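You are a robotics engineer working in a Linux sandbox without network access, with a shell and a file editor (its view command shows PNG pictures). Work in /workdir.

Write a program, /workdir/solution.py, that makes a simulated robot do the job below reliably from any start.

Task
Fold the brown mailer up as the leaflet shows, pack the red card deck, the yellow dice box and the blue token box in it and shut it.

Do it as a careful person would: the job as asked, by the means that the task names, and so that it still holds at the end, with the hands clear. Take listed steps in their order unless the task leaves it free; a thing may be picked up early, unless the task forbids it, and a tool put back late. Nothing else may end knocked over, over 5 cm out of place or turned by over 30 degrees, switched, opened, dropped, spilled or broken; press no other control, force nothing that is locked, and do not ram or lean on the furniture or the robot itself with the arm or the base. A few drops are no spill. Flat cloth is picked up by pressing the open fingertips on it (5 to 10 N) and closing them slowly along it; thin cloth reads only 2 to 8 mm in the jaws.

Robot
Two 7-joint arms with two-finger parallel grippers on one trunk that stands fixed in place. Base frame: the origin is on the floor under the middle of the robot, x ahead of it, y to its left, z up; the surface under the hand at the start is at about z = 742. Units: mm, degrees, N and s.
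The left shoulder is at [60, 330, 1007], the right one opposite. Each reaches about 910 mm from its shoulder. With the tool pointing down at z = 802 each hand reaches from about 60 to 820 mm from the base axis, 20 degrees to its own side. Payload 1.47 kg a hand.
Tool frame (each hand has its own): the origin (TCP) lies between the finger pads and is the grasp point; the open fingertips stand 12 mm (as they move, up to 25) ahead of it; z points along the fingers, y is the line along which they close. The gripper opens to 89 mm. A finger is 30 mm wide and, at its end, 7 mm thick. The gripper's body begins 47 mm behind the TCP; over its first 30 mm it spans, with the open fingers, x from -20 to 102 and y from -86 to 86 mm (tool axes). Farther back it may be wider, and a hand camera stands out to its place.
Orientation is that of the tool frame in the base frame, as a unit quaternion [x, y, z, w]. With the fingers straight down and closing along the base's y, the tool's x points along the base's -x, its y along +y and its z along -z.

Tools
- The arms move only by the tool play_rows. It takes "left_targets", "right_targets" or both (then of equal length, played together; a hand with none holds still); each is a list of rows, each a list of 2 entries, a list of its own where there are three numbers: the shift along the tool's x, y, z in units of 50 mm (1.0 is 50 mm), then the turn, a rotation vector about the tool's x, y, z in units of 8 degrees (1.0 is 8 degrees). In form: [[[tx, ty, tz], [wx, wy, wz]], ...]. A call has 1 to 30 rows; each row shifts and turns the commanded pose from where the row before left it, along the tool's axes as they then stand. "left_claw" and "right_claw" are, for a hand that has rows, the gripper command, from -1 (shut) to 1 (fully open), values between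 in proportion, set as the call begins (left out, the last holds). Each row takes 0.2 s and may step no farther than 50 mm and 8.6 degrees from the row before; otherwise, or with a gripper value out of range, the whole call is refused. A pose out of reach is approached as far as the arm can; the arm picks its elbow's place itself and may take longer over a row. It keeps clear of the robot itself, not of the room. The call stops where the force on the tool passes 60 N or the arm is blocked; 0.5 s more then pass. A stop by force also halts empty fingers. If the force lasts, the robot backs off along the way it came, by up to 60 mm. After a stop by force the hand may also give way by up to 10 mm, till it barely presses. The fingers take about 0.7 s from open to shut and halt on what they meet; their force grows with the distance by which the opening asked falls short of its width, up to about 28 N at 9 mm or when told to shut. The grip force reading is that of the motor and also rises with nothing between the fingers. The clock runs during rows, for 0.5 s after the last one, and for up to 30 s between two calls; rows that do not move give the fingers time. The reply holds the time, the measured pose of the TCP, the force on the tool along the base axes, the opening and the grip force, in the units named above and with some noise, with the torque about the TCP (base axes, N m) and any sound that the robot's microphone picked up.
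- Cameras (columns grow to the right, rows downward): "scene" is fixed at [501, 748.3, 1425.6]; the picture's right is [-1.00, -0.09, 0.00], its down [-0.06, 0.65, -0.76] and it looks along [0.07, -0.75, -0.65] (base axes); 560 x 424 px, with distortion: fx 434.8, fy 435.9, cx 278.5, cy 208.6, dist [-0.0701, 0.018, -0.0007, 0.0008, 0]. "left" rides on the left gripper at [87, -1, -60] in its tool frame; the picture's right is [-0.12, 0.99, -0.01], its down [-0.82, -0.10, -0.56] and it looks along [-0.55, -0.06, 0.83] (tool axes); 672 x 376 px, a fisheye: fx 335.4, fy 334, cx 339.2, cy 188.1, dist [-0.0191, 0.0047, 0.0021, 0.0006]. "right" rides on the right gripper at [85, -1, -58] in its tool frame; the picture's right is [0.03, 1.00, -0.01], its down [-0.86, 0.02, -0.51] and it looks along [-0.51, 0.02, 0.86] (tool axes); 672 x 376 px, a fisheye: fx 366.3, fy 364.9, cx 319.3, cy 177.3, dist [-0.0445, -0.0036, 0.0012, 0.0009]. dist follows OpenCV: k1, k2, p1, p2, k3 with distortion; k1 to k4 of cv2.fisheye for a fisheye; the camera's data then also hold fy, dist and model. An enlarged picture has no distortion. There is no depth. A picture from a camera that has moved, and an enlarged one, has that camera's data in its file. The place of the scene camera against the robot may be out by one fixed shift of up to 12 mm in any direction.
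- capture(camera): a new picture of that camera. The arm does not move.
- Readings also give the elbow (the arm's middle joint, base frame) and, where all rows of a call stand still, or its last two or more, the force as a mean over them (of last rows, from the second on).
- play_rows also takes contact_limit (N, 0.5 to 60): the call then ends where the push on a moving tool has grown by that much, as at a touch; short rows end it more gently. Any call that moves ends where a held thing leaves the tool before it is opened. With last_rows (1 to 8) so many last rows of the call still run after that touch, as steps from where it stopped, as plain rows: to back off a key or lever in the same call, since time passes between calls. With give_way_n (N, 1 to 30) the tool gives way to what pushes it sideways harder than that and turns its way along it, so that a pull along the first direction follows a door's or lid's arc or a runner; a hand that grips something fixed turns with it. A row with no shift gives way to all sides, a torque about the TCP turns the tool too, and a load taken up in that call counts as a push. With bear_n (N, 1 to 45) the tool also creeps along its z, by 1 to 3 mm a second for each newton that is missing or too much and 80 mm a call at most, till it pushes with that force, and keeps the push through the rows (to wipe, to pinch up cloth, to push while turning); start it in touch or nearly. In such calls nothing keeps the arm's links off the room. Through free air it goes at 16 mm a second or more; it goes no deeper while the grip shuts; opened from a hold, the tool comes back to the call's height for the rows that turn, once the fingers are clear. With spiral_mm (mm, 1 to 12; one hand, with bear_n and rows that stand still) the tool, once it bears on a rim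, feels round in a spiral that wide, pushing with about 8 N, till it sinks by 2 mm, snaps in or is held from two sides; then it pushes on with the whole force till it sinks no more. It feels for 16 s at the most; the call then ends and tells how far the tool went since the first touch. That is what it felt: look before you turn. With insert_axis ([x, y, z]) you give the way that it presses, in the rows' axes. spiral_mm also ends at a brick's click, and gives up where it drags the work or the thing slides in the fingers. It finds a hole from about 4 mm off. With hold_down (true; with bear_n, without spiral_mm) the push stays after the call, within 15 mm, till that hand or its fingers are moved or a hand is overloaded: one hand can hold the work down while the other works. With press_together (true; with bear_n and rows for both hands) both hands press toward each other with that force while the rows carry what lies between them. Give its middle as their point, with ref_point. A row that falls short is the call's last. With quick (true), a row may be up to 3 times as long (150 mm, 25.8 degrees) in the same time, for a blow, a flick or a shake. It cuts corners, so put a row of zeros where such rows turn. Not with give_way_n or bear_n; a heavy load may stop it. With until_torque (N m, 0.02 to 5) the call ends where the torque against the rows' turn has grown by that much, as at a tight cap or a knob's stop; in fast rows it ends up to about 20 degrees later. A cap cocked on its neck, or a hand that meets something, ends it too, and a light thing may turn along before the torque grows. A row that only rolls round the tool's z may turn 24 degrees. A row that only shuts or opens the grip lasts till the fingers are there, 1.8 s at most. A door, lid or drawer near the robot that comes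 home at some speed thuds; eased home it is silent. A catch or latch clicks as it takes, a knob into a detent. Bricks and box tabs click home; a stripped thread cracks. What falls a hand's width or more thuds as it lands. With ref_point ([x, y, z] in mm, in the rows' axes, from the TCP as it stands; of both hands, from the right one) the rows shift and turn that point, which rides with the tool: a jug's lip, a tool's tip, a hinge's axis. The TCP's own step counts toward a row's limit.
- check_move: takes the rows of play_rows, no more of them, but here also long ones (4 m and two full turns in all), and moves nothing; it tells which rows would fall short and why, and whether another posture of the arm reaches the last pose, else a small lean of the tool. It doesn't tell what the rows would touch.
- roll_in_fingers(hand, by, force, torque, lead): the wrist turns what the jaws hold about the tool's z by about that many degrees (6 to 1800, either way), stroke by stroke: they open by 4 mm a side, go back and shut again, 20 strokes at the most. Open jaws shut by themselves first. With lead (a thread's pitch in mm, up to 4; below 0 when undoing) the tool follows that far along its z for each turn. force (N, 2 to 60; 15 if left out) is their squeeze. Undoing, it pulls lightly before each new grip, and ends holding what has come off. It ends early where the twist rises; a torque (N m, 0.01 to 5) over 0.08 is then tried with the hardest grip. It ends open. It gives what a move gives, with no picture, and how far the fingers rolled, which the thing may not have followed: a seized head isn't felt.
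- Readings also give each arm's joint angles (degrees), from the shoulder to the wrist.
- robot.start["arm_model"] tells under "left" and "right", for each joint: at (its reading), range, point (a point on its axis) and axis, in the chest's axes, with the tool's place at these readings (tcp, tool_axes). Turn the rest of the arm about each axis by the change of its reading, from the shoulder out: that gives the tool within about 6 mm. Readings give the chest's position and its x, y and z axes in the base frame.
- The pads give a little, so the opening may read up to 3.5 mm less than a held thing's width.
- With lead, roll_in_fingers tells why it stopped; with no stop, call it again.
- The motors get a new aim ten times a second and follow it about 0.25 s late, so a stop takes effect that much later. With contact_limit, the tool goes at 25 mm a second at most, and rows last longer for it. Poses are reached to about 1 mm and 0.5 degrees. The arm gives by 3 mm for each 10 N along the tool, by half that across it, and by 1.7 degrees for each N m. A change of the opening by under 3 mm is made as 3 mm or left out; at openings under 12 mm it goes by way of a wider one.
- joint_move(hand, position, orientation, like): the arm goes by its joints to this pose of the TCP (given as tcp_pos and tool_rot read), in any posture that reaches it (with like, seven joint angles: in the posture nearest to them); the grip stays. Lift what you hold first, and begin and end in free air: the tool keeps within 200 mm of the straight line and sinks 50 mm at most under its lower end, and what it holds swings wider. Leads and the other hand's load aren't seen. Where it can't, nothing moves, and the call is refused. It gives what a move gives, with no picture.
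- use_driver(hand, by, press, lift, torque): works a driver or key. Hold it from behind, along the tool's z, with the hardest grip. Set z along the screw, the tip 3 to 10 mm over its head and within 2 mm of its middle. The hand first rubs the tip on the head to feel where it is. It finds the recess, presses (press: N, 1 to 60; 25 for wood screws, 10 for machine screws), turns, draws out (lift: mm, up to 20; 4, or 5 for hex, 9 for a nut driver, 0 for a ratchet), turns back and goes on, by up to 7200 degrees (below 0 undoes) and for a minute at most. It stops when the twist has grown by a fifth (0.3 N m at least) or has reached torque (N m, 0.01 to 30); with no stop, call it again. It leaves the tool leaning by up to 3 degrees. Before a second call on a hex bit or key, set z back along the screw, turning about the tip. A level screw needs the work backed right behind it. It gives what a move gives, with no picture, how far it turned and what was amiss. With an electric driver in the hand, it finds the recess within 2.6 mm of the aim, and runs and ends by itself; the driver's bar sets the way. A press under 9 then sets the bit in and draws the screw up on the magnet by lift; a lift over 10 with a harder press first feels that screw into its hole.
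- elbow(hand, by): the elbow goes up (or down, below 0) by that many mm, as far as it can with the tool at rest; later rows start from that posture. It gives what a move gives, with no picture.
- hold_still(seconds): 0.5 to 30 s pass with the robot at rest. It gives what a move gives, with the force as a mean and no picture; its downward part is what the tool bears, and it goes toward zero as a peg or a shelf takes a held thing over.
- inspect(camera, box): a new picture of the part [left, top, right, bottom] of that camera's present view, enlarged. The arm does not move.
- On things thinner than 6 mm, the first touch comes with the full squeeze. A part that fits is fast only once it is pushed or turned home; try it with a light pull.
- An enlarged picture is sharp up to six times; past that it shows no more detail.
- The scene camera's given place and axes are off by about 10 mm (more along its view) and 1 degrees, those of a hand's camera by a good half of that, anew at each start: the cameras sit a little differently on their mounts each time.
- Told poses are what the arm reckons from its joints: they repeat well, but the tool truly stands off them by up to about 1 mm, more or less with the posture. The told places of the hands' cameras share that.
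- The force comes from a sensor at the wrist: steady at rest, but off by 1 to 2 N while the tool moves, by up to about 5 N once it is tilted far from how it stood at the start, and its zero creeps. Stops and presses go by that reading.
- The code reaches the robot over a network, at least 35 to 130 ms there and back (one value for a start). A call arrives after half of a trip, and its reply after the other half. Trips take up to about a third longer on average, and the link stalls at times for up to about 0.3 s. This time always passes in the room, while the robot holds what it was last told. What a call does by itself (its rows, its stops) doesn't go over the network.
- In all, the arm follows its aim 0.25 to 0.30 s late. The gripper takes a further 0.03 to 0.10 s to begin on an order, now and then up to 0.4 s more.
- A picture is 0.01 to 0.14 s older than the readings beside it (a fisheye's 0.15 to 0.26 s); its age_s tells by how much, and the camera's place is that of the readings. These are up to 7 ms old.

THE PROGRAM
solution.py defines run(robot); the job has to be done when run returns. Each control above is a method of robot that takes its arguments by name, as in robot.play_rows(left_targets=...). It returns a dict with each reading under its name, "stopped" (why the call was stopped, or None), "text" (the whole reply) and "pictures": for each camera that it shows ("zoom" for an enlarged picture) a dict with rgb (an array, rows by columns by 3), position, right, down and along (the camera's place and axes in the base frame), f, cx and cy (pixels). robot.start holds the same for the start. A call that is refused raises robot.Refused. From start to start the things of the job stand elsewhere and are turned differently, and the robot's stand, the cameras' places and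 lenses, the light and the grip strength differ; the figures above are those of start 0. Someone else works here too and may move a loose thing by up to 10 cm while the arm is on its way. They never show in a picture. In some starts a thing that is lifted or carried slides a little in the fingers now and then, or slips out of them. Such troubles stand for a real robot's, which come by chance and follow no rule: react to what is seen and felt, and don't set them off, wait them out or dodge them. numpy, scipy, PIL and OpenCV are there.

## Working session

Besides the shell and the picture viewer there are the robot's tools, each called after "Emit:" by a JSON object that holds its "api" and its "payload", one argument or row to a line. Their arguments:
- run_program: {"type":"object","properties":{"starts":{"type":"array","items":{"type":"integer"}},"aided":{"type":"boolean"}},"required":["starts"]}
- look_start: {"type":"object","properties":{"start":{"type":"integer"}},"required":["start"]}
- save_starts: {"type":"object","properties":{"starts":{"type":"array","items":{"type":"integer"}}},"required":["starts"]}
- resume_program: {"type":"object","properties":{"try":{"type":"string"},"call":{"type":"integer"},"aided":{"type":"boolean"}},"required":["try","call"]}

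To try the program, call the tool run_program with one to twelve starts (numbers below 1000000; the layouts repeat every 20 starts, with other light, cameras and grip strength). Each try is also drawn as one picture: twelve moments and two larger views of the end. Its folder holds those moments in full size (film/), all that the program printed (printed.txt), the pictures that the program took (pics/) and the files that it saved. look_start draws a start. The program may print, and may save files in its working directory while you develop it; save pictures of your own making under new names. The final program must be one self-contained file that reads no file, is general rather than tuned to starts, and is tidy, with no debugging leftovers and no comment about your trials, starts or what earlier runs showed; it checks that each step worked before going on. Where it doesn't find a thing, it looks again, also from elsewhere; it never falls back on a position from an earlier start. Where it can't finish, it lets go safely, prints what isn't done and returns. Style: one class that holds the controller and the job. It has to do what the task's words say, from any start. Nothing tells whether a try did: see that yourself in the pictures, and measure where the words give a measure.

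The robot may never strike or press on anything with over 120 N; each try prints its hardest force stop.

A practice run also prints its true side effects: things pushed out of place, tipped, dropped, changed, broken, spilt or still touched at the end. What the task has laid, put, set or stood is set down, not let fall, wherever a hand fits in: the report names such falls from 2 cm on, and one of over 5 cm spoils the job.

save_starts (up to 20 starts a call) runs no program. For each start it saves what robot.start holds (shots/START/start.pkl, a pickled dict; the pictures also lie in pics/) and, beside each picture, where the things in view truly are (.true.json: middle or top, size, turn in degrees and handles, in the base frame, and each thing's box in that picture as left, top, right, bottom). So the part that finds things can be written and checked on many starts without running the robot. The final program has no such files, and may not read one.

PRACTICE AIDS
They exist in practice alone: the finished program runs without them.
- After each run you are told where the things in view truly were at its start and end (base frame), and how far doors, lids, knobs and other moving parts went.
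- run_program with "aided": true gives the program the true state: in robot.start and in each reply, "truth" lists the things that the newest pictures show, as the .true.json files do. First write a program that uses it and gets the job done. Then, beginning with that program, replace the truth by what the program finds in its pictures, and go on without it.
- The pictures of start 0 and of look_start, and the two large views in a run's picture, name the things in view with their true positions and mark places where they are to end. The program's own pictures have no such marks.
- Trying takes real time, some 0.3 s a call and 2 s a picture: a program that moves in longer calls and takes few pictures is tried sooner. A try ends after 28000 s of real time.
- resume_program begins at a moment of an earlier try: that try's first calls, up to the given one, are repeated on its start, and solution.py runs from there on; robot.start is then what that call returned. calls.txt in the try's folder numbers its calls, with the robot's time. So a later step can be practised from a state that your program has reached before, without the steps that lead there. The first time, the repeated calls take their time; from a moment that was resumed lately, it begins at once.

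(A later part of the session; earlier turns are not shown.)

```bash
cd /workdir && cat runs/047_start1/log.txt | head -100; ls runs/047_start1 runs/047_start1/film; wc -l head.py ctl.py see.py job.py tail.py dev.py
```

```text
== 0 finding the mailer after call 0
   # 24 ['stopped in row 14 (right hand): the force on the tool changed by as much as was asked; the commanded']
[29 47s] LOOK 0.98 [528.6 -88.   -3.1] err[-0.4 -1.  -0.1]
dims [195.3 108.8  73.3 730.4] [422.   3.]
== 1 raising the front and back walls after call 29
[33 49s] LOOK 0.99 [528.5 -88.1  -3.1] err[-0.5 -1.1 -0.1]
[34] items 0.00 red err[ 0.2 -0.4  0.3 -0.6 -0. ] yel err[ 0.8 -0.9  0.5 -2.7 -1.5] blu err[-0.4 -2.3  1.5 -5.2 -3.5]
[39 54s] LOOK 0.99 [528.5 -87.9  -3.1] err[-0.5 -0.9 -0.1]
[42 60s] dragged l:[  4.2 132.6  -9. ] f[ 6.3 -0.4 14.1] o83  M=[12.5 -1.7  1.6] -2 t0
   # 43 ['stopped in row 2 (left hand): the held thing left the tool; the commanded pose is now the measured o']
[50 66s] LOOK 0.99 [514.4 -89.3   2. ] err[-0.6 -0.3 -0. ]
[55 70s] LOOK 0.99 [514.4 -89.1   2. ] err[-0.6 -0.1 -0. ]
[58 76s] dragged l:[  1.2 132.6  -8.2] f[ 3.7 -0.1 12.1] o82  M=[ 6.5 -1.4  1.6] 0 t0
   # 59 ['stopped in row 2 (left hand): the held thing left the tool; the commanded pose is now the measured o']
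[66 82s] LOOK 0.99 [509.8 -89.7   2.9] err[-0.2 -0.7 -0.1]
[72 99s] 80 l:[-74.2  30.1  56.3] f[-2.2 -1.3 -2.1] o0 r:[ 41.6 -43.1   2.2] f[-7.  -3.6 28.6] o0 FW=76 M=[6.4 3.4 1.6] -2 t0
[73 102s] 150 l:[-9.5 29.  40.6] f[-5.3  0.9  8.2] o0 r:[ 41.7 -43.1   2.2] f[-6.6 -3.4 27.6] o0 FW=140 LFE=-8 RFE=-8 M=[6.4 3.4 1.6] -2 t0
[75 109s] far l:[ 1.3 28.6 22.7] f[-14.3  10.   25.1] o0 r:[ 41.9 -43.1   2.2] f[-5.4 -3.5 26.8] o0 FW=162 LFE=-79 RFE=-79 M=[6.4 3.4 1.6] -2 t0
[83 122s] LOOK 0.99 [515.5 -87.8   0.9] err[ 0.5 -0.8 -0.1] FW=95 LFE=-43 RFE=-44
[87 124s] LOOK 0.99 [515.4 -87.9   0.9] err[ 0.4 -0.9 -0.1] FW=95 LFE=-43 RFE=-44
[88] items 0.00 red err[ 0.2 -0.3  0.4 -0.6 -0. ] yel err[ 0.9 -0.8  0.6 -2.7 -1.8] blu err[-8.1  2.2 60.2 -3.7 -0.1]
[92 131s] pinched r:[-54.2 -42.3  50.3] f[-0.8 -0.9 -0.5] o3 LFE=-43 RFE=-43 M=[-0.4  0.9  1.6] 0 t0
[97 134s] LOOK 0.98 [479.8 -88.5   7.3] err[-0.2 -0.5  0.3] LFE=-44 RFE=-44
[99 139s] tilted r:[-55.  -53.8  93.5] f[-1.1 -1.4 -1.1] o3 FW=86 LFE=-43 RFE=-43 RIW=2 ROW=4 RWT=2 M=[-0.6  1.6 52.6] -0 t15
[105 148s] pinned r:[  2.2 -29.8   6.7] f[-6.5 -3.5 18.1] o0 BW=8 FW=94 LFE=-43 L=6 RFE=-43 M=[-6.4 -3.7  1.6] -0 t0
[106 153s] 66 l:[154.5  56.5 189. ] f[ 1.5 -0.4 -1.4] o0 BW=59 FW=94 LFE=-43 L=11 RFE=-43 TF=3 M=[-5.4 -3.9  1.6] -1 t0
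[112 158s] LOOK 0.98 [473.5 -94.    6.3] err[-0.5 -0.   0.3] FW=94 BW=31 TF=3 LFE=-45 RFE=-44
[116 168s] 128 l:[-72.1  55.5 176.9] f[ 0.1 -0.1 -1.5] o0 BW=24 FW=94 LFE=-43 RFE=-43 M=[-75.3 -58.1  22.6] 58 t23
[118 173s] 150 l:[ 6.5 15.1 36.8] f[-0.3 -0.2 -0.8] o0 r:[  15.9 -220.3    0.2] f[-9.4 -0.9 20.8] o0 BW=24 FW=94 RFE=-43 M=[-75.3 -58.1  22.6] 58 t23
[120 180s] far l:[-8.1 15.3  8.1] f[ 2.6  6.6 23.1] o0 r:[  15.9 -220.3    0.2] f[-9.7 -0.9 22.1] o0 BW=24 FW=94 RFE=-43 ROW=2 M=[-75.3 -58.1  23.6] 58 t24
[129 195s] LOOK 0.08 [370.9 -42.  -47.4] err[ -34.1  119.  -111.4] FW=93 BW=-9(24) L=37(0) LOW=-5 LFE=-45 LBE=13(-0) ROW=-7(0) RWT=-3(1) RIW=-3(1) RFE=-44 RBE=67
[135 202s] LOOK 0.55 [ 407.9 -152.6   64.2] err[2.9 8.4 0.2] FW=89(94) BW=27(24) L=-46 TF=20(1) LOW=6(-0) LLW=-8(1) LFE=-44 LBE=-26 ROW=6(0) RWT=3 RLW=-8 RFE=-41 RBE=-10(0)
[139 207s] LOOK 0.57 [ 408.6 -151.7   64.2] err[3.6 9.3 0.2] FW=88(94) BW=28(24) L=-48 TF=23(1) LOW=8(-0) LLW=-9(1) LFE=-44 LBE=-26 ROW=8(0) RLW=-9 RFE=-36(-43) RBE=-10(0)
[140] items 0.00 red err[ 0.3 -0.5  0.6 -0.7 -1.2] yel err[ 1.5 -2.9 -0.6 -2.9 -4.6] blu err[-7.8  2.6 60.7 -3.  -0.5]
[144 215s] pinched r:[-54.2 -42.4  51. ] f[-1.4 -0.3 -0.4] o0 BW=22 FW=95 LFE=-43 RFE=-43 M=[17.5  9.1 21.6] 8 t22
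[152 223s] LOOK 0.44 [ 410.9 -122.1   71.7] err[ 2.9  9.9 -0.3] FW=82(95) BW=28(22) L=-48(-0) TF=23(1) LOW=8(-0) LIW=-4 LLW=-9(1) LFE=-44 LBE=-26(-0) ROW=10(0) RLW=-9(1) RFE=-36(-43) RBE=-12
[157 226s] LOOK 0.45 [ 410.4 -120.    71.4] err[ 2.4 12.  -0.6] FW=94 BW=30(22) L=-51(-0) TF=24(1) LOW=9(-0) LIW=-3 LLW=-10(1) LFE=-44 LBE=-27(-0) ROW=10(0) RLW=-9(1) RFE=-45 RBE=-11
[157 226s] TROUBLE the mailer is not to be seen l:[196.3  66.5 319.8] f[-0.5  0.4  0. ] o0 r:[-218.   -73.   320.4] f[-0.1  0.2 -0.2] o20 BW=22 FW=95 LFE=-43 RFE=-43 M=[-12.1  -1.6  21.6] 1 t22
[ -67.4   28.2  118.4  109.   -24.7   85.8 -109.9] [-125.5   36.7  138.5  121.7  -23.2   87.8 -145.7]
runs/047_start1:
calls.txt
film
film.png
log.txt
look029.pkl
look033.pkl
look039.pkl
look050.pkl
look055.pkl
look066.pkl
look083.pkl
look087.pkl
look097.pkl
look112.pkl
look129.pkl
look135.pkl
look139.pkl
look152.pkl
look157.pkl
pics
printed.txt
solution.py
step1.pkl

runs/047_start1/film:
00_0s.png
01_18s.png
02_37s.png
03_50s.png
04_69s.png
05_87s.png
06_109s.png
07_124s.png
08_147s.png
09_173s.png
10_207s.png
11_229s.png
  152 head.py
  191 ctl.py
  255 see.py
  731 job.py
   39 tail.py
   52 dev.py
 1420 total
```

```bash
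cd /workdir && cat head.py ctl.py
```

```text
"""Folds the brown mailer as its leaflet shows, packs the three boxes in it and shuts it.

The mailer's frame has its origin on the table under the middle of the base panel, X toward the lid, Y to
the left. A hinged model of the blank, fitted to its outline in the pictures, tells where that frame is and
how far each crease stands folded.
"""
import re

import cv2
import numpy as np
from scipy.spatial.transform import Rotation as Rot

LEFT, RIGHT = 1, -1
NAME = {LEFT: 'left', RIGHT: 'right'}
END = {-1: 'front', 1: 'back'}
SIDE = ('outer wall', 'wall top', 'inner wall')
X, Y, Z = np.eye(3)
TIP = np.array([0.0, 0.0, 25.0])  # the shut fingertips in the tool frame
POSTURE = [-91, 50, 116, 133, -44, 76, 2]  # joints of either arm, elbow out, from which postures are sought
SHOULDER = np.array([60.0, 330.0, 1007.0])  # the left one
ELBOW_ROOM = 540.0  # how far to the right of robot and work the elbow may go
STRIDE = 56.0  # the opening with which the fingers straddle lid and tuck flap
PLACE = {'x': 15, 'y': 15, 'turn': 8}  # what a look leaves free, and how far it may be out
MAILER = 'brown mailer'
# The things to pack, from the bottom of the stack up, with their rough sizes.
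ITEMS = {'red card deck': (91, 58, 16), 'yellow dice box': (84, 36, 16), 'blue token box': (73, 50, 16)}
# Colours as (least hue, most hue, least strength, most strength) of the log colour ratios against grey.
COLOURS = {MAILER: (32, 74, 0.14, 0.6), 'red card deck': (-15, 27, 0.4, 3),
           'blue token box': (-155, -105, 0.3, 3), 'yellow dice box': (68, 95, 0.6, 3)}


def V(*a):
    return np.array(a, float)


def sin(deg):
    return np.sin(np.radians(deg))


def cos(deg):
    return np.cos(np.radians(deg))


def tan(deg):
    return np.tan(np.radians(deg))


def unit(v):
    return np.asarray(v, float) / np.maximum(np.linalg.norm(v, axis=-1, keepdims=True), 1e-9)


def turn(axis, deg):
    return cv2.Rodrigues(unit(axis) * np.radians(deg))[0]


def aim(z, x):
    """Tool axes with the fingers along z and the camera as near to x as that allows."""
    z = unit(z)
    x = unit(x - z * (x @ z))
    return np.column_stack([x, np.cross(z, x), z])


def lean(side, camera, out=0.0, near=0.0):
    """Fingers down, then the wrist leant out to the hand's side and toward the robot."""
    return turn(Y, -near) @ turn(X, -side * out) @ aim(-Z, camera)


def span(a, b, step):
    """Even steps from a to b, both included."""
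    return np.linspace(a, b, int(np.ceil(np.linalg.norm(np.subtract(b, a)) / step)) + 1)


def setback(opening):
    """How far the fingertips stand behind their shut place at this opening."""
    return 55.0 - np.sqrt(55.0 ** 2 - (opening / 2 - 9.0) ** 2)


def stand_off(normal, R):
    """How far the middle of the shut fingertips stays from the mid-plane of a card that they touch."""
    x, y, z = np.abs(normal @ R)
    return 1.5 + 9.5 * x + 5.5 * (np.hypot(x, z) - z) + 7 * y


def oblong(x0, x1, y0, y1):
    return V((x0, y0, 0), (x1, y0, 0), (x1, y1, 0), (x0, y1, 0))


def table_grid(height, pixel):
    """Points of a level plane in the base frame, as far as the work can lie."""
    return np.stack(np.meshgrid(np.arange(150, 1150, pixel), np.arange(-750, 750, pixel), [height], indexing='ij'), -1)[:, :, 0]


def gripper_balls(opening):
    """Balls (x, y, z, radius) that fill the gripper and its camera, in the tool frame."""
    g, tip = opening / 2, TIP[2] - setback(opening)
    rods = [((0, -25, -67, 20), (0, 25, -67, 20)), ((0, -15, -110, 36), (0, 15, -110, 36)),
            ((0, 0, -135, 42), (0, 0, -265, 42)), ((87, 0, -62, 17), (35, 0, -110, 9))]
    for s in (1, -1):
        rods += [((x, s * (g + 3.5), tip - 3.5, 3.5), (x, s * (g + 6), tip - 38, 5)) for x in (-11, -4, 4, 11)]
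        for x in (-7, 7):
            root, knuckle = (x, s * (g + 10), tip - 42, 8), (x, s * (g + 34), tip - 61, 9)
            rods += [(root, knuckle), (knuckle, (x, s * 42, -85, 12)), (root, (x, s * 20, -75, 8))]
    return np.vstack([span(a, b, 1.2 * a[3]) for a, b in rods])


def blank(L, W, H):
    """The panels of the flat blank: name -> (parent, point on the crease, way out from it, outline)."""
    panels = {}

    def add(name, parent, point, out, outline):
        """The outline is given as (distance out from the crease, place along it); half of it if mirrored."""
        if min(along for _, along in outline) > 0 and not name.endswith(('ear', 'wing')):
            outline = outline + [(d, -along) for d, along in reversed(outline)]
        across = np.abs(np.cross(Z, out))
        panels[name] = parent, point, out, np.array([point + d * out + along * across for d, along in outline])

    wall, lid, ear, wing = L / 2 - 3.3, L / 2 - 11.5, 0.455 * W, H - 9.7
    add('base', None, V(-W / 2, 0, 1.5), X, [(0, L / 2), (W, L / 2)])
    add('front wall', 'base', V(-W / 2, 0, 1.5), -X, [(0, wall), (H - 0.8, wall)])
    add('back wall', 'base', V(W / 2, 0, 1.5), X, [(0, wall), (H, wall)])
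    add('lid', 'back wall', V(W / 2 + H, 0, 1.5), X, [(0, lid), (W - 4.5, lid)])
    add('tuck flap', 'lid', V(1.5 * W + H - 4.5, 0, 1.5), X,
        [(0, lid - 4.8)] + [(H - 28 + 22 * sin(a), lid - 26.8 + 22 * cos(a)) for a in (0, 30, 60, 90)])
    for s, side in NAME.items():
        add(f'{side} outer wall', 'base', V(0, s * L / 2, 1.5), s * Y, [(0, W / 2 + 1.3), (H, W / 2 + 1.3)])
        add(f'{side} wall top', f'{side} outer wall', V(0, s * (L / 2 + H), 1.5), s * Y, [(0, W / 2 - 4), (6.7, W / 2 - 4)])
        add(f'{side} inner wall', f'{side} wall top', V(0, s * (L / 2 + H + 6.7), 1.5), s * Y,
            [(0, W / 2 - 4), (H - 2.7, W / 2 - 6.5)])
        add(f'{side} lid wing', 'lid', V(W / 2 + H, s * lid, 1.5), s * Y,
            [(f * wing, 3 + 0.42 * W * f ** 2.15) for f in (0, 0.3, 0.55, 0.8, 1)] + [(wing, 0.8 * W - 10), (0, W - 10.7)])
        for e, end in END.items():
            add(f'{side} {end} ear', f'{end} wall', V(e * W / 2, s * wall, 1.5), s * Y,
                [(0, e * 1.5), (ear, e * 1.5), (ear, e * (H - 19)), (ear / 2, e * (H - 3.7)), (0, e * (H - 3))])
    return panels


def folded(state):
    """The corners and the inner normal of each panel, with the creases as the state has them."""
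    moves, out = {None: (np.eye(3), np.zeros(3))}, {}
    for name, (parent, point, way, outline) in blank(state['L'], state['W'], state['H']).items():
        R, t = moves[parent]
        Q = R @ turn((way[1], -way[0], 0), state.get(name, 0.0))
        moves[name] = Q, R @ point + t - Q @ point
        out[name] = outline @ Q.T + moves[name][1], Q[:, 2]
    return out


def sample(image, uv):
    uv = np.asarray(uv, np.float32)
    return cv2.remap(image, uv.reshape(-1, uv.shape[-2], 2), None, cv2.INTER_LINEAR).reshape(uv.shape[:-1] + image.shape[2:])


class Job:
    """The controller of both arms, the sight of the work, and the steps of the job."""

    def __init__(self, robot):
        self.robot = robot
        self.now = robot.start
        self.arms = robot.start['arm_model']
        self.state = {'x': 0.0, 'y': 0.0, 'turn': 0.0, 'table': 742.0, 'L': 200.0, 'W': 116.0, 'H': 70.0}
        self.grey, self.aimed, self.packed = {}, {}, []
        self.locked = ['base']  # the panels that cannot move any more
        self.edge, self.home = None, self.origin
        self.holder = None  # the hand that holds the front wall
        self.carrying = False
        self.sync(LEFT, RIGHT)

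    L = property(lambda self: self.state['L'])
    W = property(lambda self: self.state['W'])
    H = property(lambda self: self.state['H'])
    table = property(lambda self: self.state['table'])
    walled = property(lambda self: all(f'{side} inner wall' in self.locked for side in NAME.values()))
    origin = property(lambda self: V(self.state['x'], self.state['y'], self.table))
    axes = property(lambda self: turn(Z, self.state['turn']))

    # ---- controller: poses are (place of the shut fingertips, tool axes) in the mailer's frame

    def call(self, control, **arguments):
        self.now = getattr(self.robot, control)(**arguments)

    def read(self, hand, what):
        return np.array(self.now[f'{NAME[hand]}_{what}'], float)

    def sync(self, *hands):
        for hand in hands:
            self.aimed[hand] = self.read(hand, 'tcp_pos'), Rot.from_quat(self.read(hand, 'tool_rot')).as_matrix()

    def local(self, p, R):
        return self.axes.T @ (p - self.origin), self.axes.T @ R

    def world(self, p, R):
        """The TCP and the tool's axes in the base frame."""
        return self.origin + self.axes @ (p - R @ TIP), self.axes @ R

    def pose(self, hand):
        p, R = self.aimed[hand]
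        return self.local(p + R @ TIP, R)

    def tip(self, hand):
        R = Rot.from_quat(self.read(hand, 'tool_rot')).as_matrix()
        return self.local(self.read(hand, 'tcp_pos') + R @ TIP, R)[0]

    def force(self, hand):
        mean = f'{NAME[hand]}_mean force' in self.now
        return self.axes.T @ self.read(hand, 'mean force' if mean else 'contact_force')

    def go(self, paths, claws=None, step=40.0, still=0, **options):
        """Play the hands through their waypoints together. True if they got to the end."""
        paths = {h: [p] if isinstance(p, tuple) else list(p) for h, p in paths.items()}
        last = {h: self.pose(h) for h in paths}
        dense = {h: [] for h in paths}
        for i in range(max(map(len, paths.values()))):
            goal = {h: path[min(i, len(path) - 1)] for h, path in paths.items()}
            spin = {h: Rot.from_matrix(last[h][1].T @ goal[h][1]).as_rotvec() for h in paths}
            n = int(np.ceil(max(max(np.linalg.norm(goal[h][0] - last[h][0]) / step,
                                    np.degrees(np.linalg.norm(spin[h])) / 8.3, 0.1) for h in paths)))
            for h in paths:
                for f in np.arange(1, n + 1) / n:
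                    R = last[h][1] @ Rot.from_rotvec(spin[h] * f).as_matrix()
                    dense[h].append(self.world(last[h][0] + (goal[h][0] - last[h][0]) * f, R))
            last = goal
        dense = {h: poses + poses[-1:] * still for h, poses in dense.items()}
        first = 0
        while first < max(map(len, dense.values())):
            call = dict(options)
            for h, poses in dense.items():
                rows = []
                for q, Q in poses[first:first + 30]:
                    p, R = self.aimed[h]
                    rows.append([(R.T @ (q - p) / 50).tolist(),
                                 (Rot.from_matrix(R.T @ Q).as_rotvec(degrees=True) / 8).tolist()])
                    self.aimed[h] = q, Q
                call[f'{NAME[h]}_targets'] = rows
                if claws and h in claws:
                    call[f'{NAME[h]}_claw'] = float(np.clip(claws[h] / 44.5 - 1, -1, 1))
            self.call('play_rows', **call)
            if self.now['stopped'] or 'out of reach' in self.now['text']:
                self.sync(*paths)
                let_go = re.search(r'row (\d+).*left the tool', self.now['stopped'] or '')
                if self.carrying or not let_go:
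                    return False
                first += int(let_go[1]) - 1
                return self.go({h: [self.local(p + R @ TIP, R) for p, R in poses[first:]]
                                for h, poses in dense.items()}, **options)
            first += 30
        return True

    def move(self, paths, claws=None, **options):
        """A move through free air, which has to get there."""
        if not self.go(paths, claws, still=1, **options):
            raise RuntimeError(f"a move fell short ({self.now['stopped'] or 'out of reach'})")
        self.sync(*paths)

    def shifted(self, hand, by):
        p, R = self.pose(hand)
        return p + by, R

    def grip(self, hand, opening):
        self.go({hand: self.pose(hand)}, {hand: opening})

    def wait(self, seconds):
        self.call('hold_still', seconds=seconds)

    def bear(self, hand, newtons, way=-Z):
        """Press and stay so while the other hand works."""
        down = self.pose(hand)[1].T @ unit(way)
        self.go({hand: self.pose(hand)}, still=5, bear_n=newtons, hold_down=True, insert_axis=down.tolist())
        self.sync(hand)

    def skeleton(self, hand, joints):
        """The TCP, the tool's axes and each joint's point and axis at these joint angles (base frame)."""
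        arm = self.arms[NAME[hand]]
        R, t, points, axes = np.eye(3), V(*self.now['chest position']), [], []
        for point, axis, angle in zip(arm['point'], arm['axis'], joints - V(*arm['at'])):
            points.append(R @ point + t)
            axes.append(R @ unit(axis))
            R = R @ turn(axis, angle)
            t = points[-1] - R @ point
        return R @ arm['tcp'] + t, R @ np.transpose(arm['tool_axes']), np.array(points), np.array(axes)

    def follow(self, hand, joints, pose, swivel=None):
        """The joints with which the arm gets to a pose, moving least or swinging its elbow out by an angle.

        Also how much room it keeps on the way: to its joints' ends, to a stretched or locked posture, to the side.
        """
        tcp, R = self.world(*pose)
        first, start = self.skeleton(hand, joints)[:2]
        spin, room = Rot.from_matrix(R @ start.T).as_rotvec(), []
        low, high = np.transpose(self.arms[NAME[hand]]['range'])
        n = 15 if swivel is not None else int(max(np.linalg.norm(tcp - first) / 40, np.linalg.norm(spin) / 0.15)) + 1
        for f in np.minimum(np.arange(1, 1.6 * n + 1) / n, 1):
            p, Q, points, axes = self.skeleton(hand, joints)
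            miss = np.r_[(first + f * (tcp - first) - p) / 300, cv2.Rodrigues(cv2.Rodrigues(f * spin)[0] @ start @ Q.T)[0][:, 0]]
            J = np.vstack([np.cross(axes, p - points).T / 300, axes.T])
            room.append(min(*(joints - low), *(high - joints), 150 * np.linalg.svd(J, compute_uv=False)[-1],
                            (points[3:5, 1].min() - min(self.home[1], 0) + ELBOW_ROOM) / 2))
            if swivel is not None:
                reach = unit(points[4] - points[1])
                out = hand * unit(np.cross(Z, reach))
                swing = cos(swivel) * out - sin(swivel) * hand * np.cross(reach, out)
                miss = np.r_[miss, -f * ((points[3] - points[1]) @ swing) / 400]
                J = np.vstack([J, np.cross(axes, points[3] - points) @ swing * (np.arange(7) < 3) / 400])
            joints = joints + np.degrees(J.T @ np.linalg.solve(J @ J.T + 2e-3 * np.eye(len(J)), miss))
        return joints, (min(room) if swivel is None else room[-1]) - 1000 * np.abs(miss[:6]).max()

    def plan(self, hand, path, swivel=30):
        """The posture for a path's first pose from which the arm follows the rest best: (its merit, its joints)."""
        found = []
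        for change in (0, 12, -12, 24, -24, 36, -40, -60):
            like, least = joints, _ = self.follow(hand, V(*POSTURE), path[0], swivel + change)
            for pose in path[1:]:
                joints, room = self.follow(hand, joints, pose)
                least = min(least, room)
            found.append((min(least, 15) - abs(change) / 10, like.tolist()))
            if least > 15:
                break
        return max(found)

    def travel(self, hand, pose, then=(), swivel=30):
        """Go by the joints through free air, into a posture that suits the poses to come."""
        like = self.plan(hand, [pose, *then], swivel)[1]
        if np.abs(like - self.read(hand, 'joint angles')).max() > 2:
            tcp, R = self.world(*pose)
            self.call('joint_move', hand=NAME[hand], position=tcp.tolist(), like=like,
                      orientation=Rot.from_matrix(R).as_quat().tolist())
            self.sync(hand)

    def approach(self, hand, path, opening, then=(), swivel=30):
        """Travel to a path's first pose and move along the rest of it."""
        self.travel(hand, path[0], [*path[1:], *then], swivel)
        self.move({hand: path[1:]}, {hand: opening})

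    def rest(self, *hands):
        for hand in sorted(hands, key=lambda h: -h * self.origin[1]):
            p, R = self.rest_pose(hand)
            if np.linalg.norm(self.tip(hand) - p) > 25 or np.abs(self.pose(hand)[1] - R).max() > 0.1:
                self.travel(hand, (p, R))

    def rest_pose(self, hand):
        """Where the hand waits, with its camera overlooking the work."""
        p = V(np.clip(self.origin[0] - 90, 410, 520), np.clip(self.origin[1] + hand * 210, -350, 350), self.table + 320)
        return self.local(p, aim(-Z, -X - hand * 0.25 * Y))
```

```bash
cd /workdir && sed -n 1,400p job.py
```

```text
    # ---- getting ready

    def survey(self):
        """Measure the table, the blank and the cameras' mounting errors."""
        views = [self.view(camera, self.robot.start['pictures']) for camera in ('scene', 'left', 'right')]
        self.scene = views[0]
        if not self.find_blank(views):
            self.state.update(x=500.0, y=0.0, turn=0.0)
        self.go({hand: self.pose(hand) for hand in NAME}, dict.fromkeys(NAME, 0))
        sizes = {**PLACE, 'L': 20, 'W': 12, 'H': 8}
        mounts = {(camera, n): slack for camera in ('scene', 'left', 'right')
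                  for n, slack in {0: 7, 1: 7, 2: 7, 3: 0.8, 4: 0.8, 5: 0.8, 'halo': 1}.items()}
        for _ in range(4):
            self.state.update(dict.fromkeys(mounts, 0.0))
            self.rest(LEFT, RIGHT)
            views = self.pictures(LEFT, RIGHT)
            middle = np.clip(self.origin[1], -140, 140)
            for hand in NAME:
                for p, R in ((V(560, middle + hand * 110, 270), lean(hand, -hand * Y, out=30)),
                             (V(620, middle + hand * 90, 280), lean(hand, X, near=20))):
                    self.travel(hand, self.local(p + self.table * Z, R))
                    self.wait(0.5)
                    views.append(self.capture(NAME[hand]))
                self.rest(hand)
            if not self.find_blank(views):
                continue
            self.fit(views, {**sizes, **mounts, 'table': 10}, (16, 16, 12, 8, 5))
            hand = LEFT if self.origin[1] > 0 else RIGHT
            R = self.axes.T @ aim(-Z, -X - hand * 0.5 * Y)
            self.approach(hand, [(110 * Z, R), (25 * Z, R)], 0)
            if self.go({hand: (-15 * Z, R)}, step=2, contact_limit=3):
                continue
            self.state['table'] += self.tip(hand)[2] - 2.35
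            self.move({hand: (110 * Z, R)})
            views += self.pictures(hand)
            self.rest(hand)
            self.fit(views, {**sizes, **mounts}, (12, 8, 5, 3, 3))
            shares = [self.fit(part, {'x': 0.01}, (3,)) for part in (views[:3], views[3:-2], views[-2:])]
            self.rep_look(views, min(shares))
            if min(shares) > 0.8:
                self.home = self.origin
                self.find_edge(views)
                return
        raise RuntimeError('the flat mailer was not found')

    def edge_place(self):
        """The place (x, y, turn) at which the front wall juts over the table's edge."""
        x, a = self.edge
        y = np.clip(self.home[1], -170, 140)
        return V(x - tan(a) * y + (self.W / 2 + self.H - 50) / cos(a), y, a)

    def sweep_place(self):
        """The place at which the left hand reaches the far end of the lid."""
        x, y, a = self.edge_place()
        x = max(x - 25, 450)
        return V(x, y, max(a, np.interp(x, [470, 520], [5, 15])))

    def side_place(self, hand):
        """The place that gives this hand room to work on its side."""
        x, a = self.edge
        y = -hand * np.clip(70 - hand * self.home[1], -30, 200)
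        return V(max(490, x - tan(a) * y + abs(tan(a)) * self.L / 2 + self.W / 2 + 20), y, 0)

    def ear_place(self, hand):
        return self.side_place(hand) if hand == self.sides()[0] else (self.side_place(hand) + self.pack_place()) / 2

    def pack_place(self):
        """The place at which the mailer is packed and shut."""
        return V(max(self.side_place(hand)[0] for hand in NAME), np.clip(self.home[1], -70, 110), 0)

    def sides(self):
        return (RIGHT, LEFT) if self.home[1] > -100 else (LEFT, RIGHT)

    def place(self):
        return V(*[self.state[name] for name in PLACE])

    def room_needed(self):
        """What the steps still to come sweep of the table, as (outlines in the mailer's frame, from, to)."""
        L, W, H = self.L, self.W, self.H
        if self.walled:
            return [([oblong(-W, W / 2 + 55, -L / 2 - 85, L / 2 + 85)], self.place(), self.place())]
        first, before = map(self.ear_place, self.sides())
        reach = L / 2 + 2 * H + 10
        room = [([oblong(-W, W / 2 + 70, -L / 2 - 100, L / 2 + 100)], self.pack_place(), self.pack_place()),
                ([oblong(-W / 2, W / 2, -reach, reach)], self.sweep_place(), before),
                ([oblong(-W / 2, W / 2, -reach, reach)], before, first)]
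        for hand in NAME:
            work = [oblong(-W / 2, W / 2, 0, hand * reach), oblong(-25, 15, 0, hand * (reach + 45)),
                    oblong(-W / 2 - 80, W / 2 + 80, -hand * L / 2, hand * (L / 2 + 100))]
            room.append((work, first, self.side_place(hand)))
        if self.angle('back wall') < 45:
            flat = [panel[3] for panel in blank(L, W, H).values()]
            sweeper = oblong(1.5 * W + H, 1.5 * W + H + 65, 0, L / 2 + 45)
            room += [(flat, self.place(), self.edge_place()), (flat, self.edge_place(), self.sweep_place()),
                     ([sweeper], self.sweep_place(), self.sweep_place())]
        return room

    def better_spot(self, name):
        """Where to slide a thing that is in the way, hemmed in or out of reach; None if it lies well."""
        grid = table_grid(self.table, 5.0)

        def distances(outlines):
            image = np.ones(grid.shape[:2], np.uint8)
            for outline in outlines:
                cv2.fillPoly(image, [np.round((outline - grid[0, 0])[:, 1::-1] / 5).astype(np.int32)], 0)
            image = 5 * cv2.distanceTransform(image, cv2.DIST_L2, 5).clip(0, 100)
            return lambda points: sample(image, (points - grid[0, 0])[..., 1::-1] / 5)

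        def reach(points):
            side = np.sign(here[1] if self.walled else points[..., 1])  # no arm crosses behind the upright lid
            return np.hypot(points[..., 0] - SHOULDER[0], side * points[..., 1] - SHOULDER[1])

        rim = self.rims(name)[0] @ self.corners(self.state, name)[1]
        here, across = rim.mean(0), turn(Z, self.state[name, 'turn']) @ Y
        others = {n: self.corners(self.state, n)[1] for n in ITEMS if n != name and n not in self.packed}
        from_room = distances([outline @ turn(Z, a).T + V(x, y, 0) for outlines, start, end in self.room_needed()
                               for x, y, a in np.linspace(start, end, 12) for outline in outlines])
        from_later = distances([others[n] for n in list(ITEMS)[list(ITEMS).index(name) + 1:]])
        fingers = here + np.outer((1, -1), across) * (self.state[name, 'W'] / 2 + 14)
        if from_room(rim).min() > 8 and 300 < reach(here) < 688 and from_later(fingers).min() > 18:
            return None
        from_things = distances([*others.values()] + [c @ self.axes.T + self.origin for c, _ in folded(self.state).values()])
        way = np.min([from_things(here + f * (grid - here)) for f in np.linspace(0.1, 1, 10)], 0)
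        from_edge = grid[..., 0] + tan(self.edge[1]) * grid[..., 1] - self.edge[0]
        faults = (75 - from_room(grid), 125 - distances(others.values())(grid), 340 - reach(grid),
                  (3 if self.walled else 0.8) * (reach(grid) - 660), 3 * (65 - from_edge),
                  2 * (min(from_things(here[None])[0], 60) - way), np.linalg.norm(grid - self.home, axis=2) - 370)
        cost = np.linalg.norm(grid - here, axis=2) + 20 * np.clip(faults, 0, None).sum(0)
        spot = grid[np.unravel_index(cost.argmin(), cost.shape)]
        return spot if np.linalg.norm(spot - here) > 12 else None

    def find_items(self):
        """Look for the things that are not packed yet, if need be from more places."""
        views = self.look()[:2] + [self.capture('scene')]
        for view in views:  # the mailer may hide them
            view['free'] *= 1 - self.outline(view, self.state, self.rims())[0] * view[MAILER]
        missing = [name for name in ITEMS if name not in self.packed and not self.find_item(views, name)]
        for hand in NAME:
            if missing:
                self.travel(hand, self.local(V(600, hand * 330, self.table + 330), lean(hand, -hand * Y, out=20)))
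                self.wait(0.5)
                views = [self.capture(NAME[hand])]
                self.rest(hand)
                missing = [name for name in missing if not self.find_item(views, name)]
        self.rep_items()
        if missing:
            raise RuntimeError(f'the {missing[0]} was not found')

    def item(self, name):
        """The middle of a thing's underside and its long axis, in the mailer's frame."""
        p = V(self.state[name, 'x'], self.state[name, 'y'], self.table + self.state[name, 'floor'])
        p, R = self.local(p, turn(Z, self.state[name, 'turn']))
        return p, R[:, 0]

    def from_shoulder(self, hand, p):
        return (p - self.axes.T @ (SHOULDER * V(1, hand, 1) - self.origin)) * V(1, 1, 0)

    def above(self, hand, p):
        """A place over a point from which the hand travels clear of the upright lid."""
        away = self.from_shoulder(hand, p)
        return V(*p[:2], 290 if self.walled else 150) - unit(away) * np.interp(np.linalg.norm(away), [500, 700], [0, 80])

    def still_there(self, hand, name):
        """Measure a thing again from close above. False if it has been moved."""
        before = self.item(name)[0]
        self.wait(0.5)
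        free = {(name, n): slack for n, slack in {**PLACE, 'L': 3, 'W': 2}.items()}
        share = self.fit([self.capture(NAME[hand])], free, (20, 14, 8, 5, 3), name)
        self.rep_items(name, share)
        return share > 0.5 and np.linalg.norm(self.item(name)[0] - before) < 15

    def slide(self, name, spot):
        """Draw a thing over the table under the fingertips."""
        p, goal = self.item(name)[0], self.axes.T @ (spot - self.origin)
        hand = LEFT if self.state[name, 'y'] + spot[1] > 0 else RIGHT
        away = self.from_shoulder(hand, p)
        tilt = np.interp(np.linalg.norm(away), [620, 880], [0, 48])
        R = turn(np.cross(away, Z), tilt) @ aim(-Z, turn(Z, -hand * 70) @ away)
        top = (self.state[name, 'H'] + stand_off(Z, R)) * Z
        self.approach(hand, [(self.above(hand, p), R), (p + 100 * Z, R)], 0, [(p + top, R), (goal + top, R)])
        if self.still_there(hand, name):
            self.move({hand: (self.item(name)[0] + top + 3 * Z, R)})
            self.bear(hand, 7)
            self.rep('on item', hand)
            self.go({hand: (goal + self.pose(hand)[0][2] * Z, R)}, step=12, still=2, bear_n=7, insert_axis=(R.T @ -Z).tolist())
            self.rep('slid', hand)
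            self.sync(hand)
        self.move({hand: [self.shifted(hand, 30 * Z), (self.above(hand, self.pose(hand)[0]), R)]})
        self.rest(hand)

    def make_room(self):
        """Find the things to pack, and slide those aside that lie badly."""
        for _ in range(7):
            self.find_items()
            spots = {name: self.better_spot(name) for name in ITEMS if name not in self.packed}
            spots = {name: spot for name, spot in spots.items() if spot is not None}
            if not spots:
                return
            name = max(spots, key=lambda n: np.linalg.norm(self.item(n)[0]))
            self.rep(f'slide {name} to {spots[name]}')
            self.slide(name, spots[name])

    # ---- holding the mailer

    def pin(self, hand, x, y, R, newtons=22, travel=True):
        """Hold the card down under the shut fingertips."""
        path = [(V(x, y, z + 1.5 + stand_off(Z, R)), R) for z in (120, self.H + 20, 20, 10, 3)]
        if travel:
            self.travel(hand, path[0], path[-1:])
        self.move({hand: path[1:]}, {hand: 0})
        self.bear(hand, newtons)

    def holds(self, hand):
        return self.holder == hand and 1 < self.read(hand, 'opening') < 8

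    def hold_front(self, hand):
        """Pinch the front wall from above."""
        for _ in range(3):
            if self.holder:
                self.free_hands()
                self.look()
            grip = p, R = self.front_grip(hand)
            p = p - self.H * cos(self.angle('front wall')) / 2 * X
            self.approach(hand, [(p - 90 * R[:, 2] - 35 * X, R), (p - 50 * R[:, 2], R), (p - 30 * R[:, 2], R)], 40, [grip])
            if self.go({hand: (p, R)}, step=8, contact_limit=8):
                self.go({hand: grip}, {hand: 0}, still=3)
            self.holder = hand
            self.rep('pinched', hand)
            if self.holds(hand):
                return
        raise RuntimeError('the front wall could not be taken hold of')

    def let_go(self, opening=20):
        hand, self.holder = self.holder, None
        self.grip(hand, opening)
        p, R = self.shifted(hand, -42 * self.pose(hand)[1][:, 2])
        self.move({hand: [(p, R), (p + V(-30, hand * 20, 30), R)]})

    def free_hands(self):
        if self.holder:
            self.let_go()
        self.rest(LEFT, RIGHT)

    def bring(self, hand, place):
        """Take the mailer by its front wall to a place, and keep hold of it."""
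        for _ in range(4):
            if np.abs(self.tip(hand) - self.front_grip(hand)[0]).max() > 14 or not self.holds(hand):
                self.hold_front(hand)
            elif np.abs((self.place() - place) / (15, 15, 4)).max() < 1:
                return
            pose = self.pose(hand)
            self.state.update(zip(PLACE, place))
            self.move({hand: pose, -hand: self.rest_pose(-hand)}, step=15)
            self.look()
        raise RuntimeError('the mailer does not follow the hand')

    def set_down(self):
        """Leave the mailer between the hands."""
        self.bring(self.holder or RIGHT, self.pack_place())
        self.free_hands()
        self.look()

    # ---- the front and back walls

    def drag(self):
        """Slide the flat blank till its front wall juts over the table's edge."""
        for _ in range(5):
            x, y, a = goal = self.edge_place()
            off = turn(Z, -a) @ (self.place() - goal)
            if np.abs(off / (7, 30, 3)).max() < 1:
                return
            hand = RIGHT if off[2] > 0 else LEFT
            R = aim(-Z, -hand * Y)
            p = V(0, hand * (self.L / 2 + self.H / 2), 3 - setback(80))
            self.travel(hand, (p + 120 * Z, R), [(p, R)])
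            self.look()
            self.move({hand: [(p + 60 * Z, R), (p + 4 * Z, R)]}, {hand: 80})
            self.bear(hand, 14)
            pose = self.pose(hand)
            self.state.update(x=x, y=y, turn=a)
            lag = 5 * unit((pose[0] - self.pose(hand)[0]) * V(1, 1, 0))
            self.go({hand: (pose[0] + lag, pose[1])}, step=10, bear_n=14, still=3)
            self.sync(hand)
            self.rep('dragged', hand)
            self.move({hand: self.shifted(hand, 40 * Z)})
            self.move({hand: self.shifted(hand, 60 * Z)}, {hand: 0})
            self.rest(LEFT, RIGHT)
            self.look()
        raise RuntimeError('the blank could not be slid to the edge of the table')

    def overfold(self, hand, arc, start, newtons):
        """Push a long wall over, press it down as far as it goes, and let the crease set."""
        self.go({hand: [arc(hand, a) for a in span(start, 150, 7)]})
        self.rep('150', hand, -hand)
        self.bear(hand, newtons, arc(hand, 160)[0] - arc(hand, 155)[0])
        self.wait(5)
        self.rep('far', hand, -hand)

    def front_arc(self, hand, a):
        """The fingers pushing the front wall, which stands at this angle."""
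        R = lean(hand, -hand * Y, out=20, near=25)
        up = np.interp(a, [60, 70], [16, 0])
        along, normal = V(-cos(a), 0, sin(a)), V(-sin(a), 0, -cos(a))
        p = V(-self.W / 2, hand * 30, 1.5) + (self.H - 16 + up) * along
        if up:
            return p + 1.5 * normal + R @ V(0, hand * 7, up), R
        return p + stand_off(normal, R) * normal, R

    def front_wall(self, newtons):
        start = max(self.angle('front wall') - 25, 0)
        if not start:
            self.drag()
        self.pin(RIGHT, self.H - self.W / 2 + 18, -45, lean(RIGHT, X, out=15), 28)
        p, R = self.front_arc(LEFT, start)
        self.approach(LEFT, [(p + V(-14, 20, 110), R), (p + V(-14, 0, 70), R), (p + V(-14, 0, -6), R)], 0,
                      [self.front_arc(LEFT, a) for a in (80, 155)], 60)
        self.go({LEFT: [(p - 6 * Z, R)] + [self.front_arc(LEFT, a) for a in span(start, 80, 6)]})
        self.rep('80', LEFT, RIGHT)
        self.overfold(LEFT, self.front_arc, 87, newtons)
        self.go({LEFT: [self.front_arc(LEFT, a) for a in span(151, 75, 10)]})
        self.state.update({'front wall': 93, 'left front ear': -44, 'right front ear': -44})
        self.move({LEFT: self.shifted(LEFT, V(-20, 10, 100)), RIGHT: self.shifted(RIGHT, 130 * Z)})
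        self.rest(LEFT, RIGHT)
        self.look('front wall', 'left front ear', 'right front ear')

    def lid_arc(self, hand, a):
        """The fingers under the tuck flap, lifting it with the lid and the back wall to this angle."""
        r = self.H + self.W + 32
        off = 8 + 24 * max(cos(a), 0) + 6 * max(-cos(a), 0)
        p = V(self.W / 2 + r * cos(a) + off * sin(a), hand * (self.L / 2 - 38), max(17, 1.5 + r * sin(a) - off * cos(a)))
        swing, out = np.interp(a, [20, 125], [10, -20]), np.interp(a, [20, 125], [60, 50])
        return p, turn(Z, hand * swing) @ lean(hand, -hand * Y, out=out)

    def back_arc(self, hand, a):
        """The fingers pushing the back wall, which stands at this angle."""
        R = lean(hand, -hand * Y, out=25, near=-8)
        along, normal = V(cos(a), 0, sin(a)), V(sin(a), 0, -cos(a))
        return V(self.W / 2, hand * 20, 1.5) + (self.H - 16) * along + stand_off(normal, R) * normal, R

    def start_back_wall(self):
        """Lift the blank to get a finger under the lid, and break the back wall's crease with the base held."""
        self.bring(RIGHT, self.sweep_place())
        p, R = held = self.pose(RIGHT)
        q, Q = self.lid_arc(LEFT, 0)
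        roll = turn(X, 15)
        self.travel(LEFT, (q + V(-20, 45, 140), Q), [self.lid_arc(LEFT, a) for a in (0, 60, 128)] + [self.back_arc(LEFT, 150)], 45)
        self.move({RIGHT: (roll @ p + 55 * Z, roll @ R), LEFT: [(q + V(0, 50, 100), Q), (q + 45 * Y, Q)]}, {LEFT: 0}, step=25)
        self.rep('tilted', RIGHT)
        self.move({LEFT: (q, Q)}, step=20)
        self.go({RIGHT: held}, step=10)
        self.let_go(60)
        self.pin(RIGHT, 2, -30, lean(RIGHT, Y, out=20), travel=False)
        self.rep('pinned', RIGHT)
        self.go({LEFT: [self.lid_arc(LEFT, a) for a in span(10, 66, 6)]}, still=10)
        self.rep('66', LEFT)
        self.go({LEFT: [self.lid_arc(LEFT, a) for a in span(60, 32, 8)]})
        self.state['back wall'] = 36
        self.move({RIGHT: self.shifted(RIGHT, (self.H + 20) * Z)})
        self.look('back wall')

    def back_wall(self, newtons):
        if self.angle('back wall') < 40:
            self.start_back_wall()
        else:
            p, R = self.lid_arc(LEFT, 30)
            self.approach(LEFT, [(p + V(0, 70, 60), R), (p + 60 * Y, R), (p, R)], 0, [self.lid_arc(LEFT, 128)], 45)
        self.pin(RIGHT, 15, -(self.L / 2 + 2 * self.H - 25), lean(RIGHT, X, out=15))
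        self.go({LEFT: [self.lid_arc(LEFT, a) for a in span(35, 128, 7)]}, still=2)
        self.rep('128', LEFT)
        self.go({LEFT: self.back_arc(LEFT, 112)}, step=20)
        self.overfold(LEFT, self.back_arc, 118, newtons)
        self.go({LEFT: [self.back_arc(LEFT, a) for a in span(151, 112, 8)]})
        self.go({LEFT: [self.lid_arc(LEFT, a) for a in span(115, 75, 8)]}, step=25)
        self.state.update({'back wall': 86, 'left back ear': -35, 'right back ear': -35})
        self.move({LEFT: self.shifted(LEFT, V(0, 110, 50)), RIGHT: self.shifted(RIGHT, V(-20, -20, 130))})
        self.rest(LEFT, RIGHT)
        self.look('back wall', 'lid', 'left back ear', 'right back ear')

    def long_walls(self):
        for name, fold, upright in (('front wall', self.front_wall, 85), ('back wall', self.back_wall, 79)):
            for newtons in (32, 42, 45):
                if self.angle(name) < upright:
                    self.make_room()
                    fold(newtons)
            if self.angle(name) < upright - 10:
                raise RuntimeError(f'the {name} does not stand')

    # ---- the ears and the side walls

    def ear_arc(self, hand, end, a):
        """The fingers pushing an ear, which stands at this angle; the camera stays outside the lid's wing."""
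        R = turn(Z, hand * end * np.interp(a, [60, 140], [0, 8])) @ lean(hand, -hand * Y, out=72 if end > 0 else 52)
        along, normal = hand * cos(a) * Y - end * sin(a) * X, end * cos(a) * X + hand * sin(a) * Y
        edge = V(end * self.W / 2 + 5.5 * (end > 0), hand * (self.L / 2 - 3.3), 27) + 0.45 * self.W * along
        if a < 0:  # bent backwards, it is drawn round by its free edge
            return edge + V(end * 9, -hand * 16, 0), R
        return edge - 16 * along + stand_off(normal, R) * normal, R

    def ear(self, hand, end):
        """Push an ear in far enough for it to spring back to a right angle."""
```

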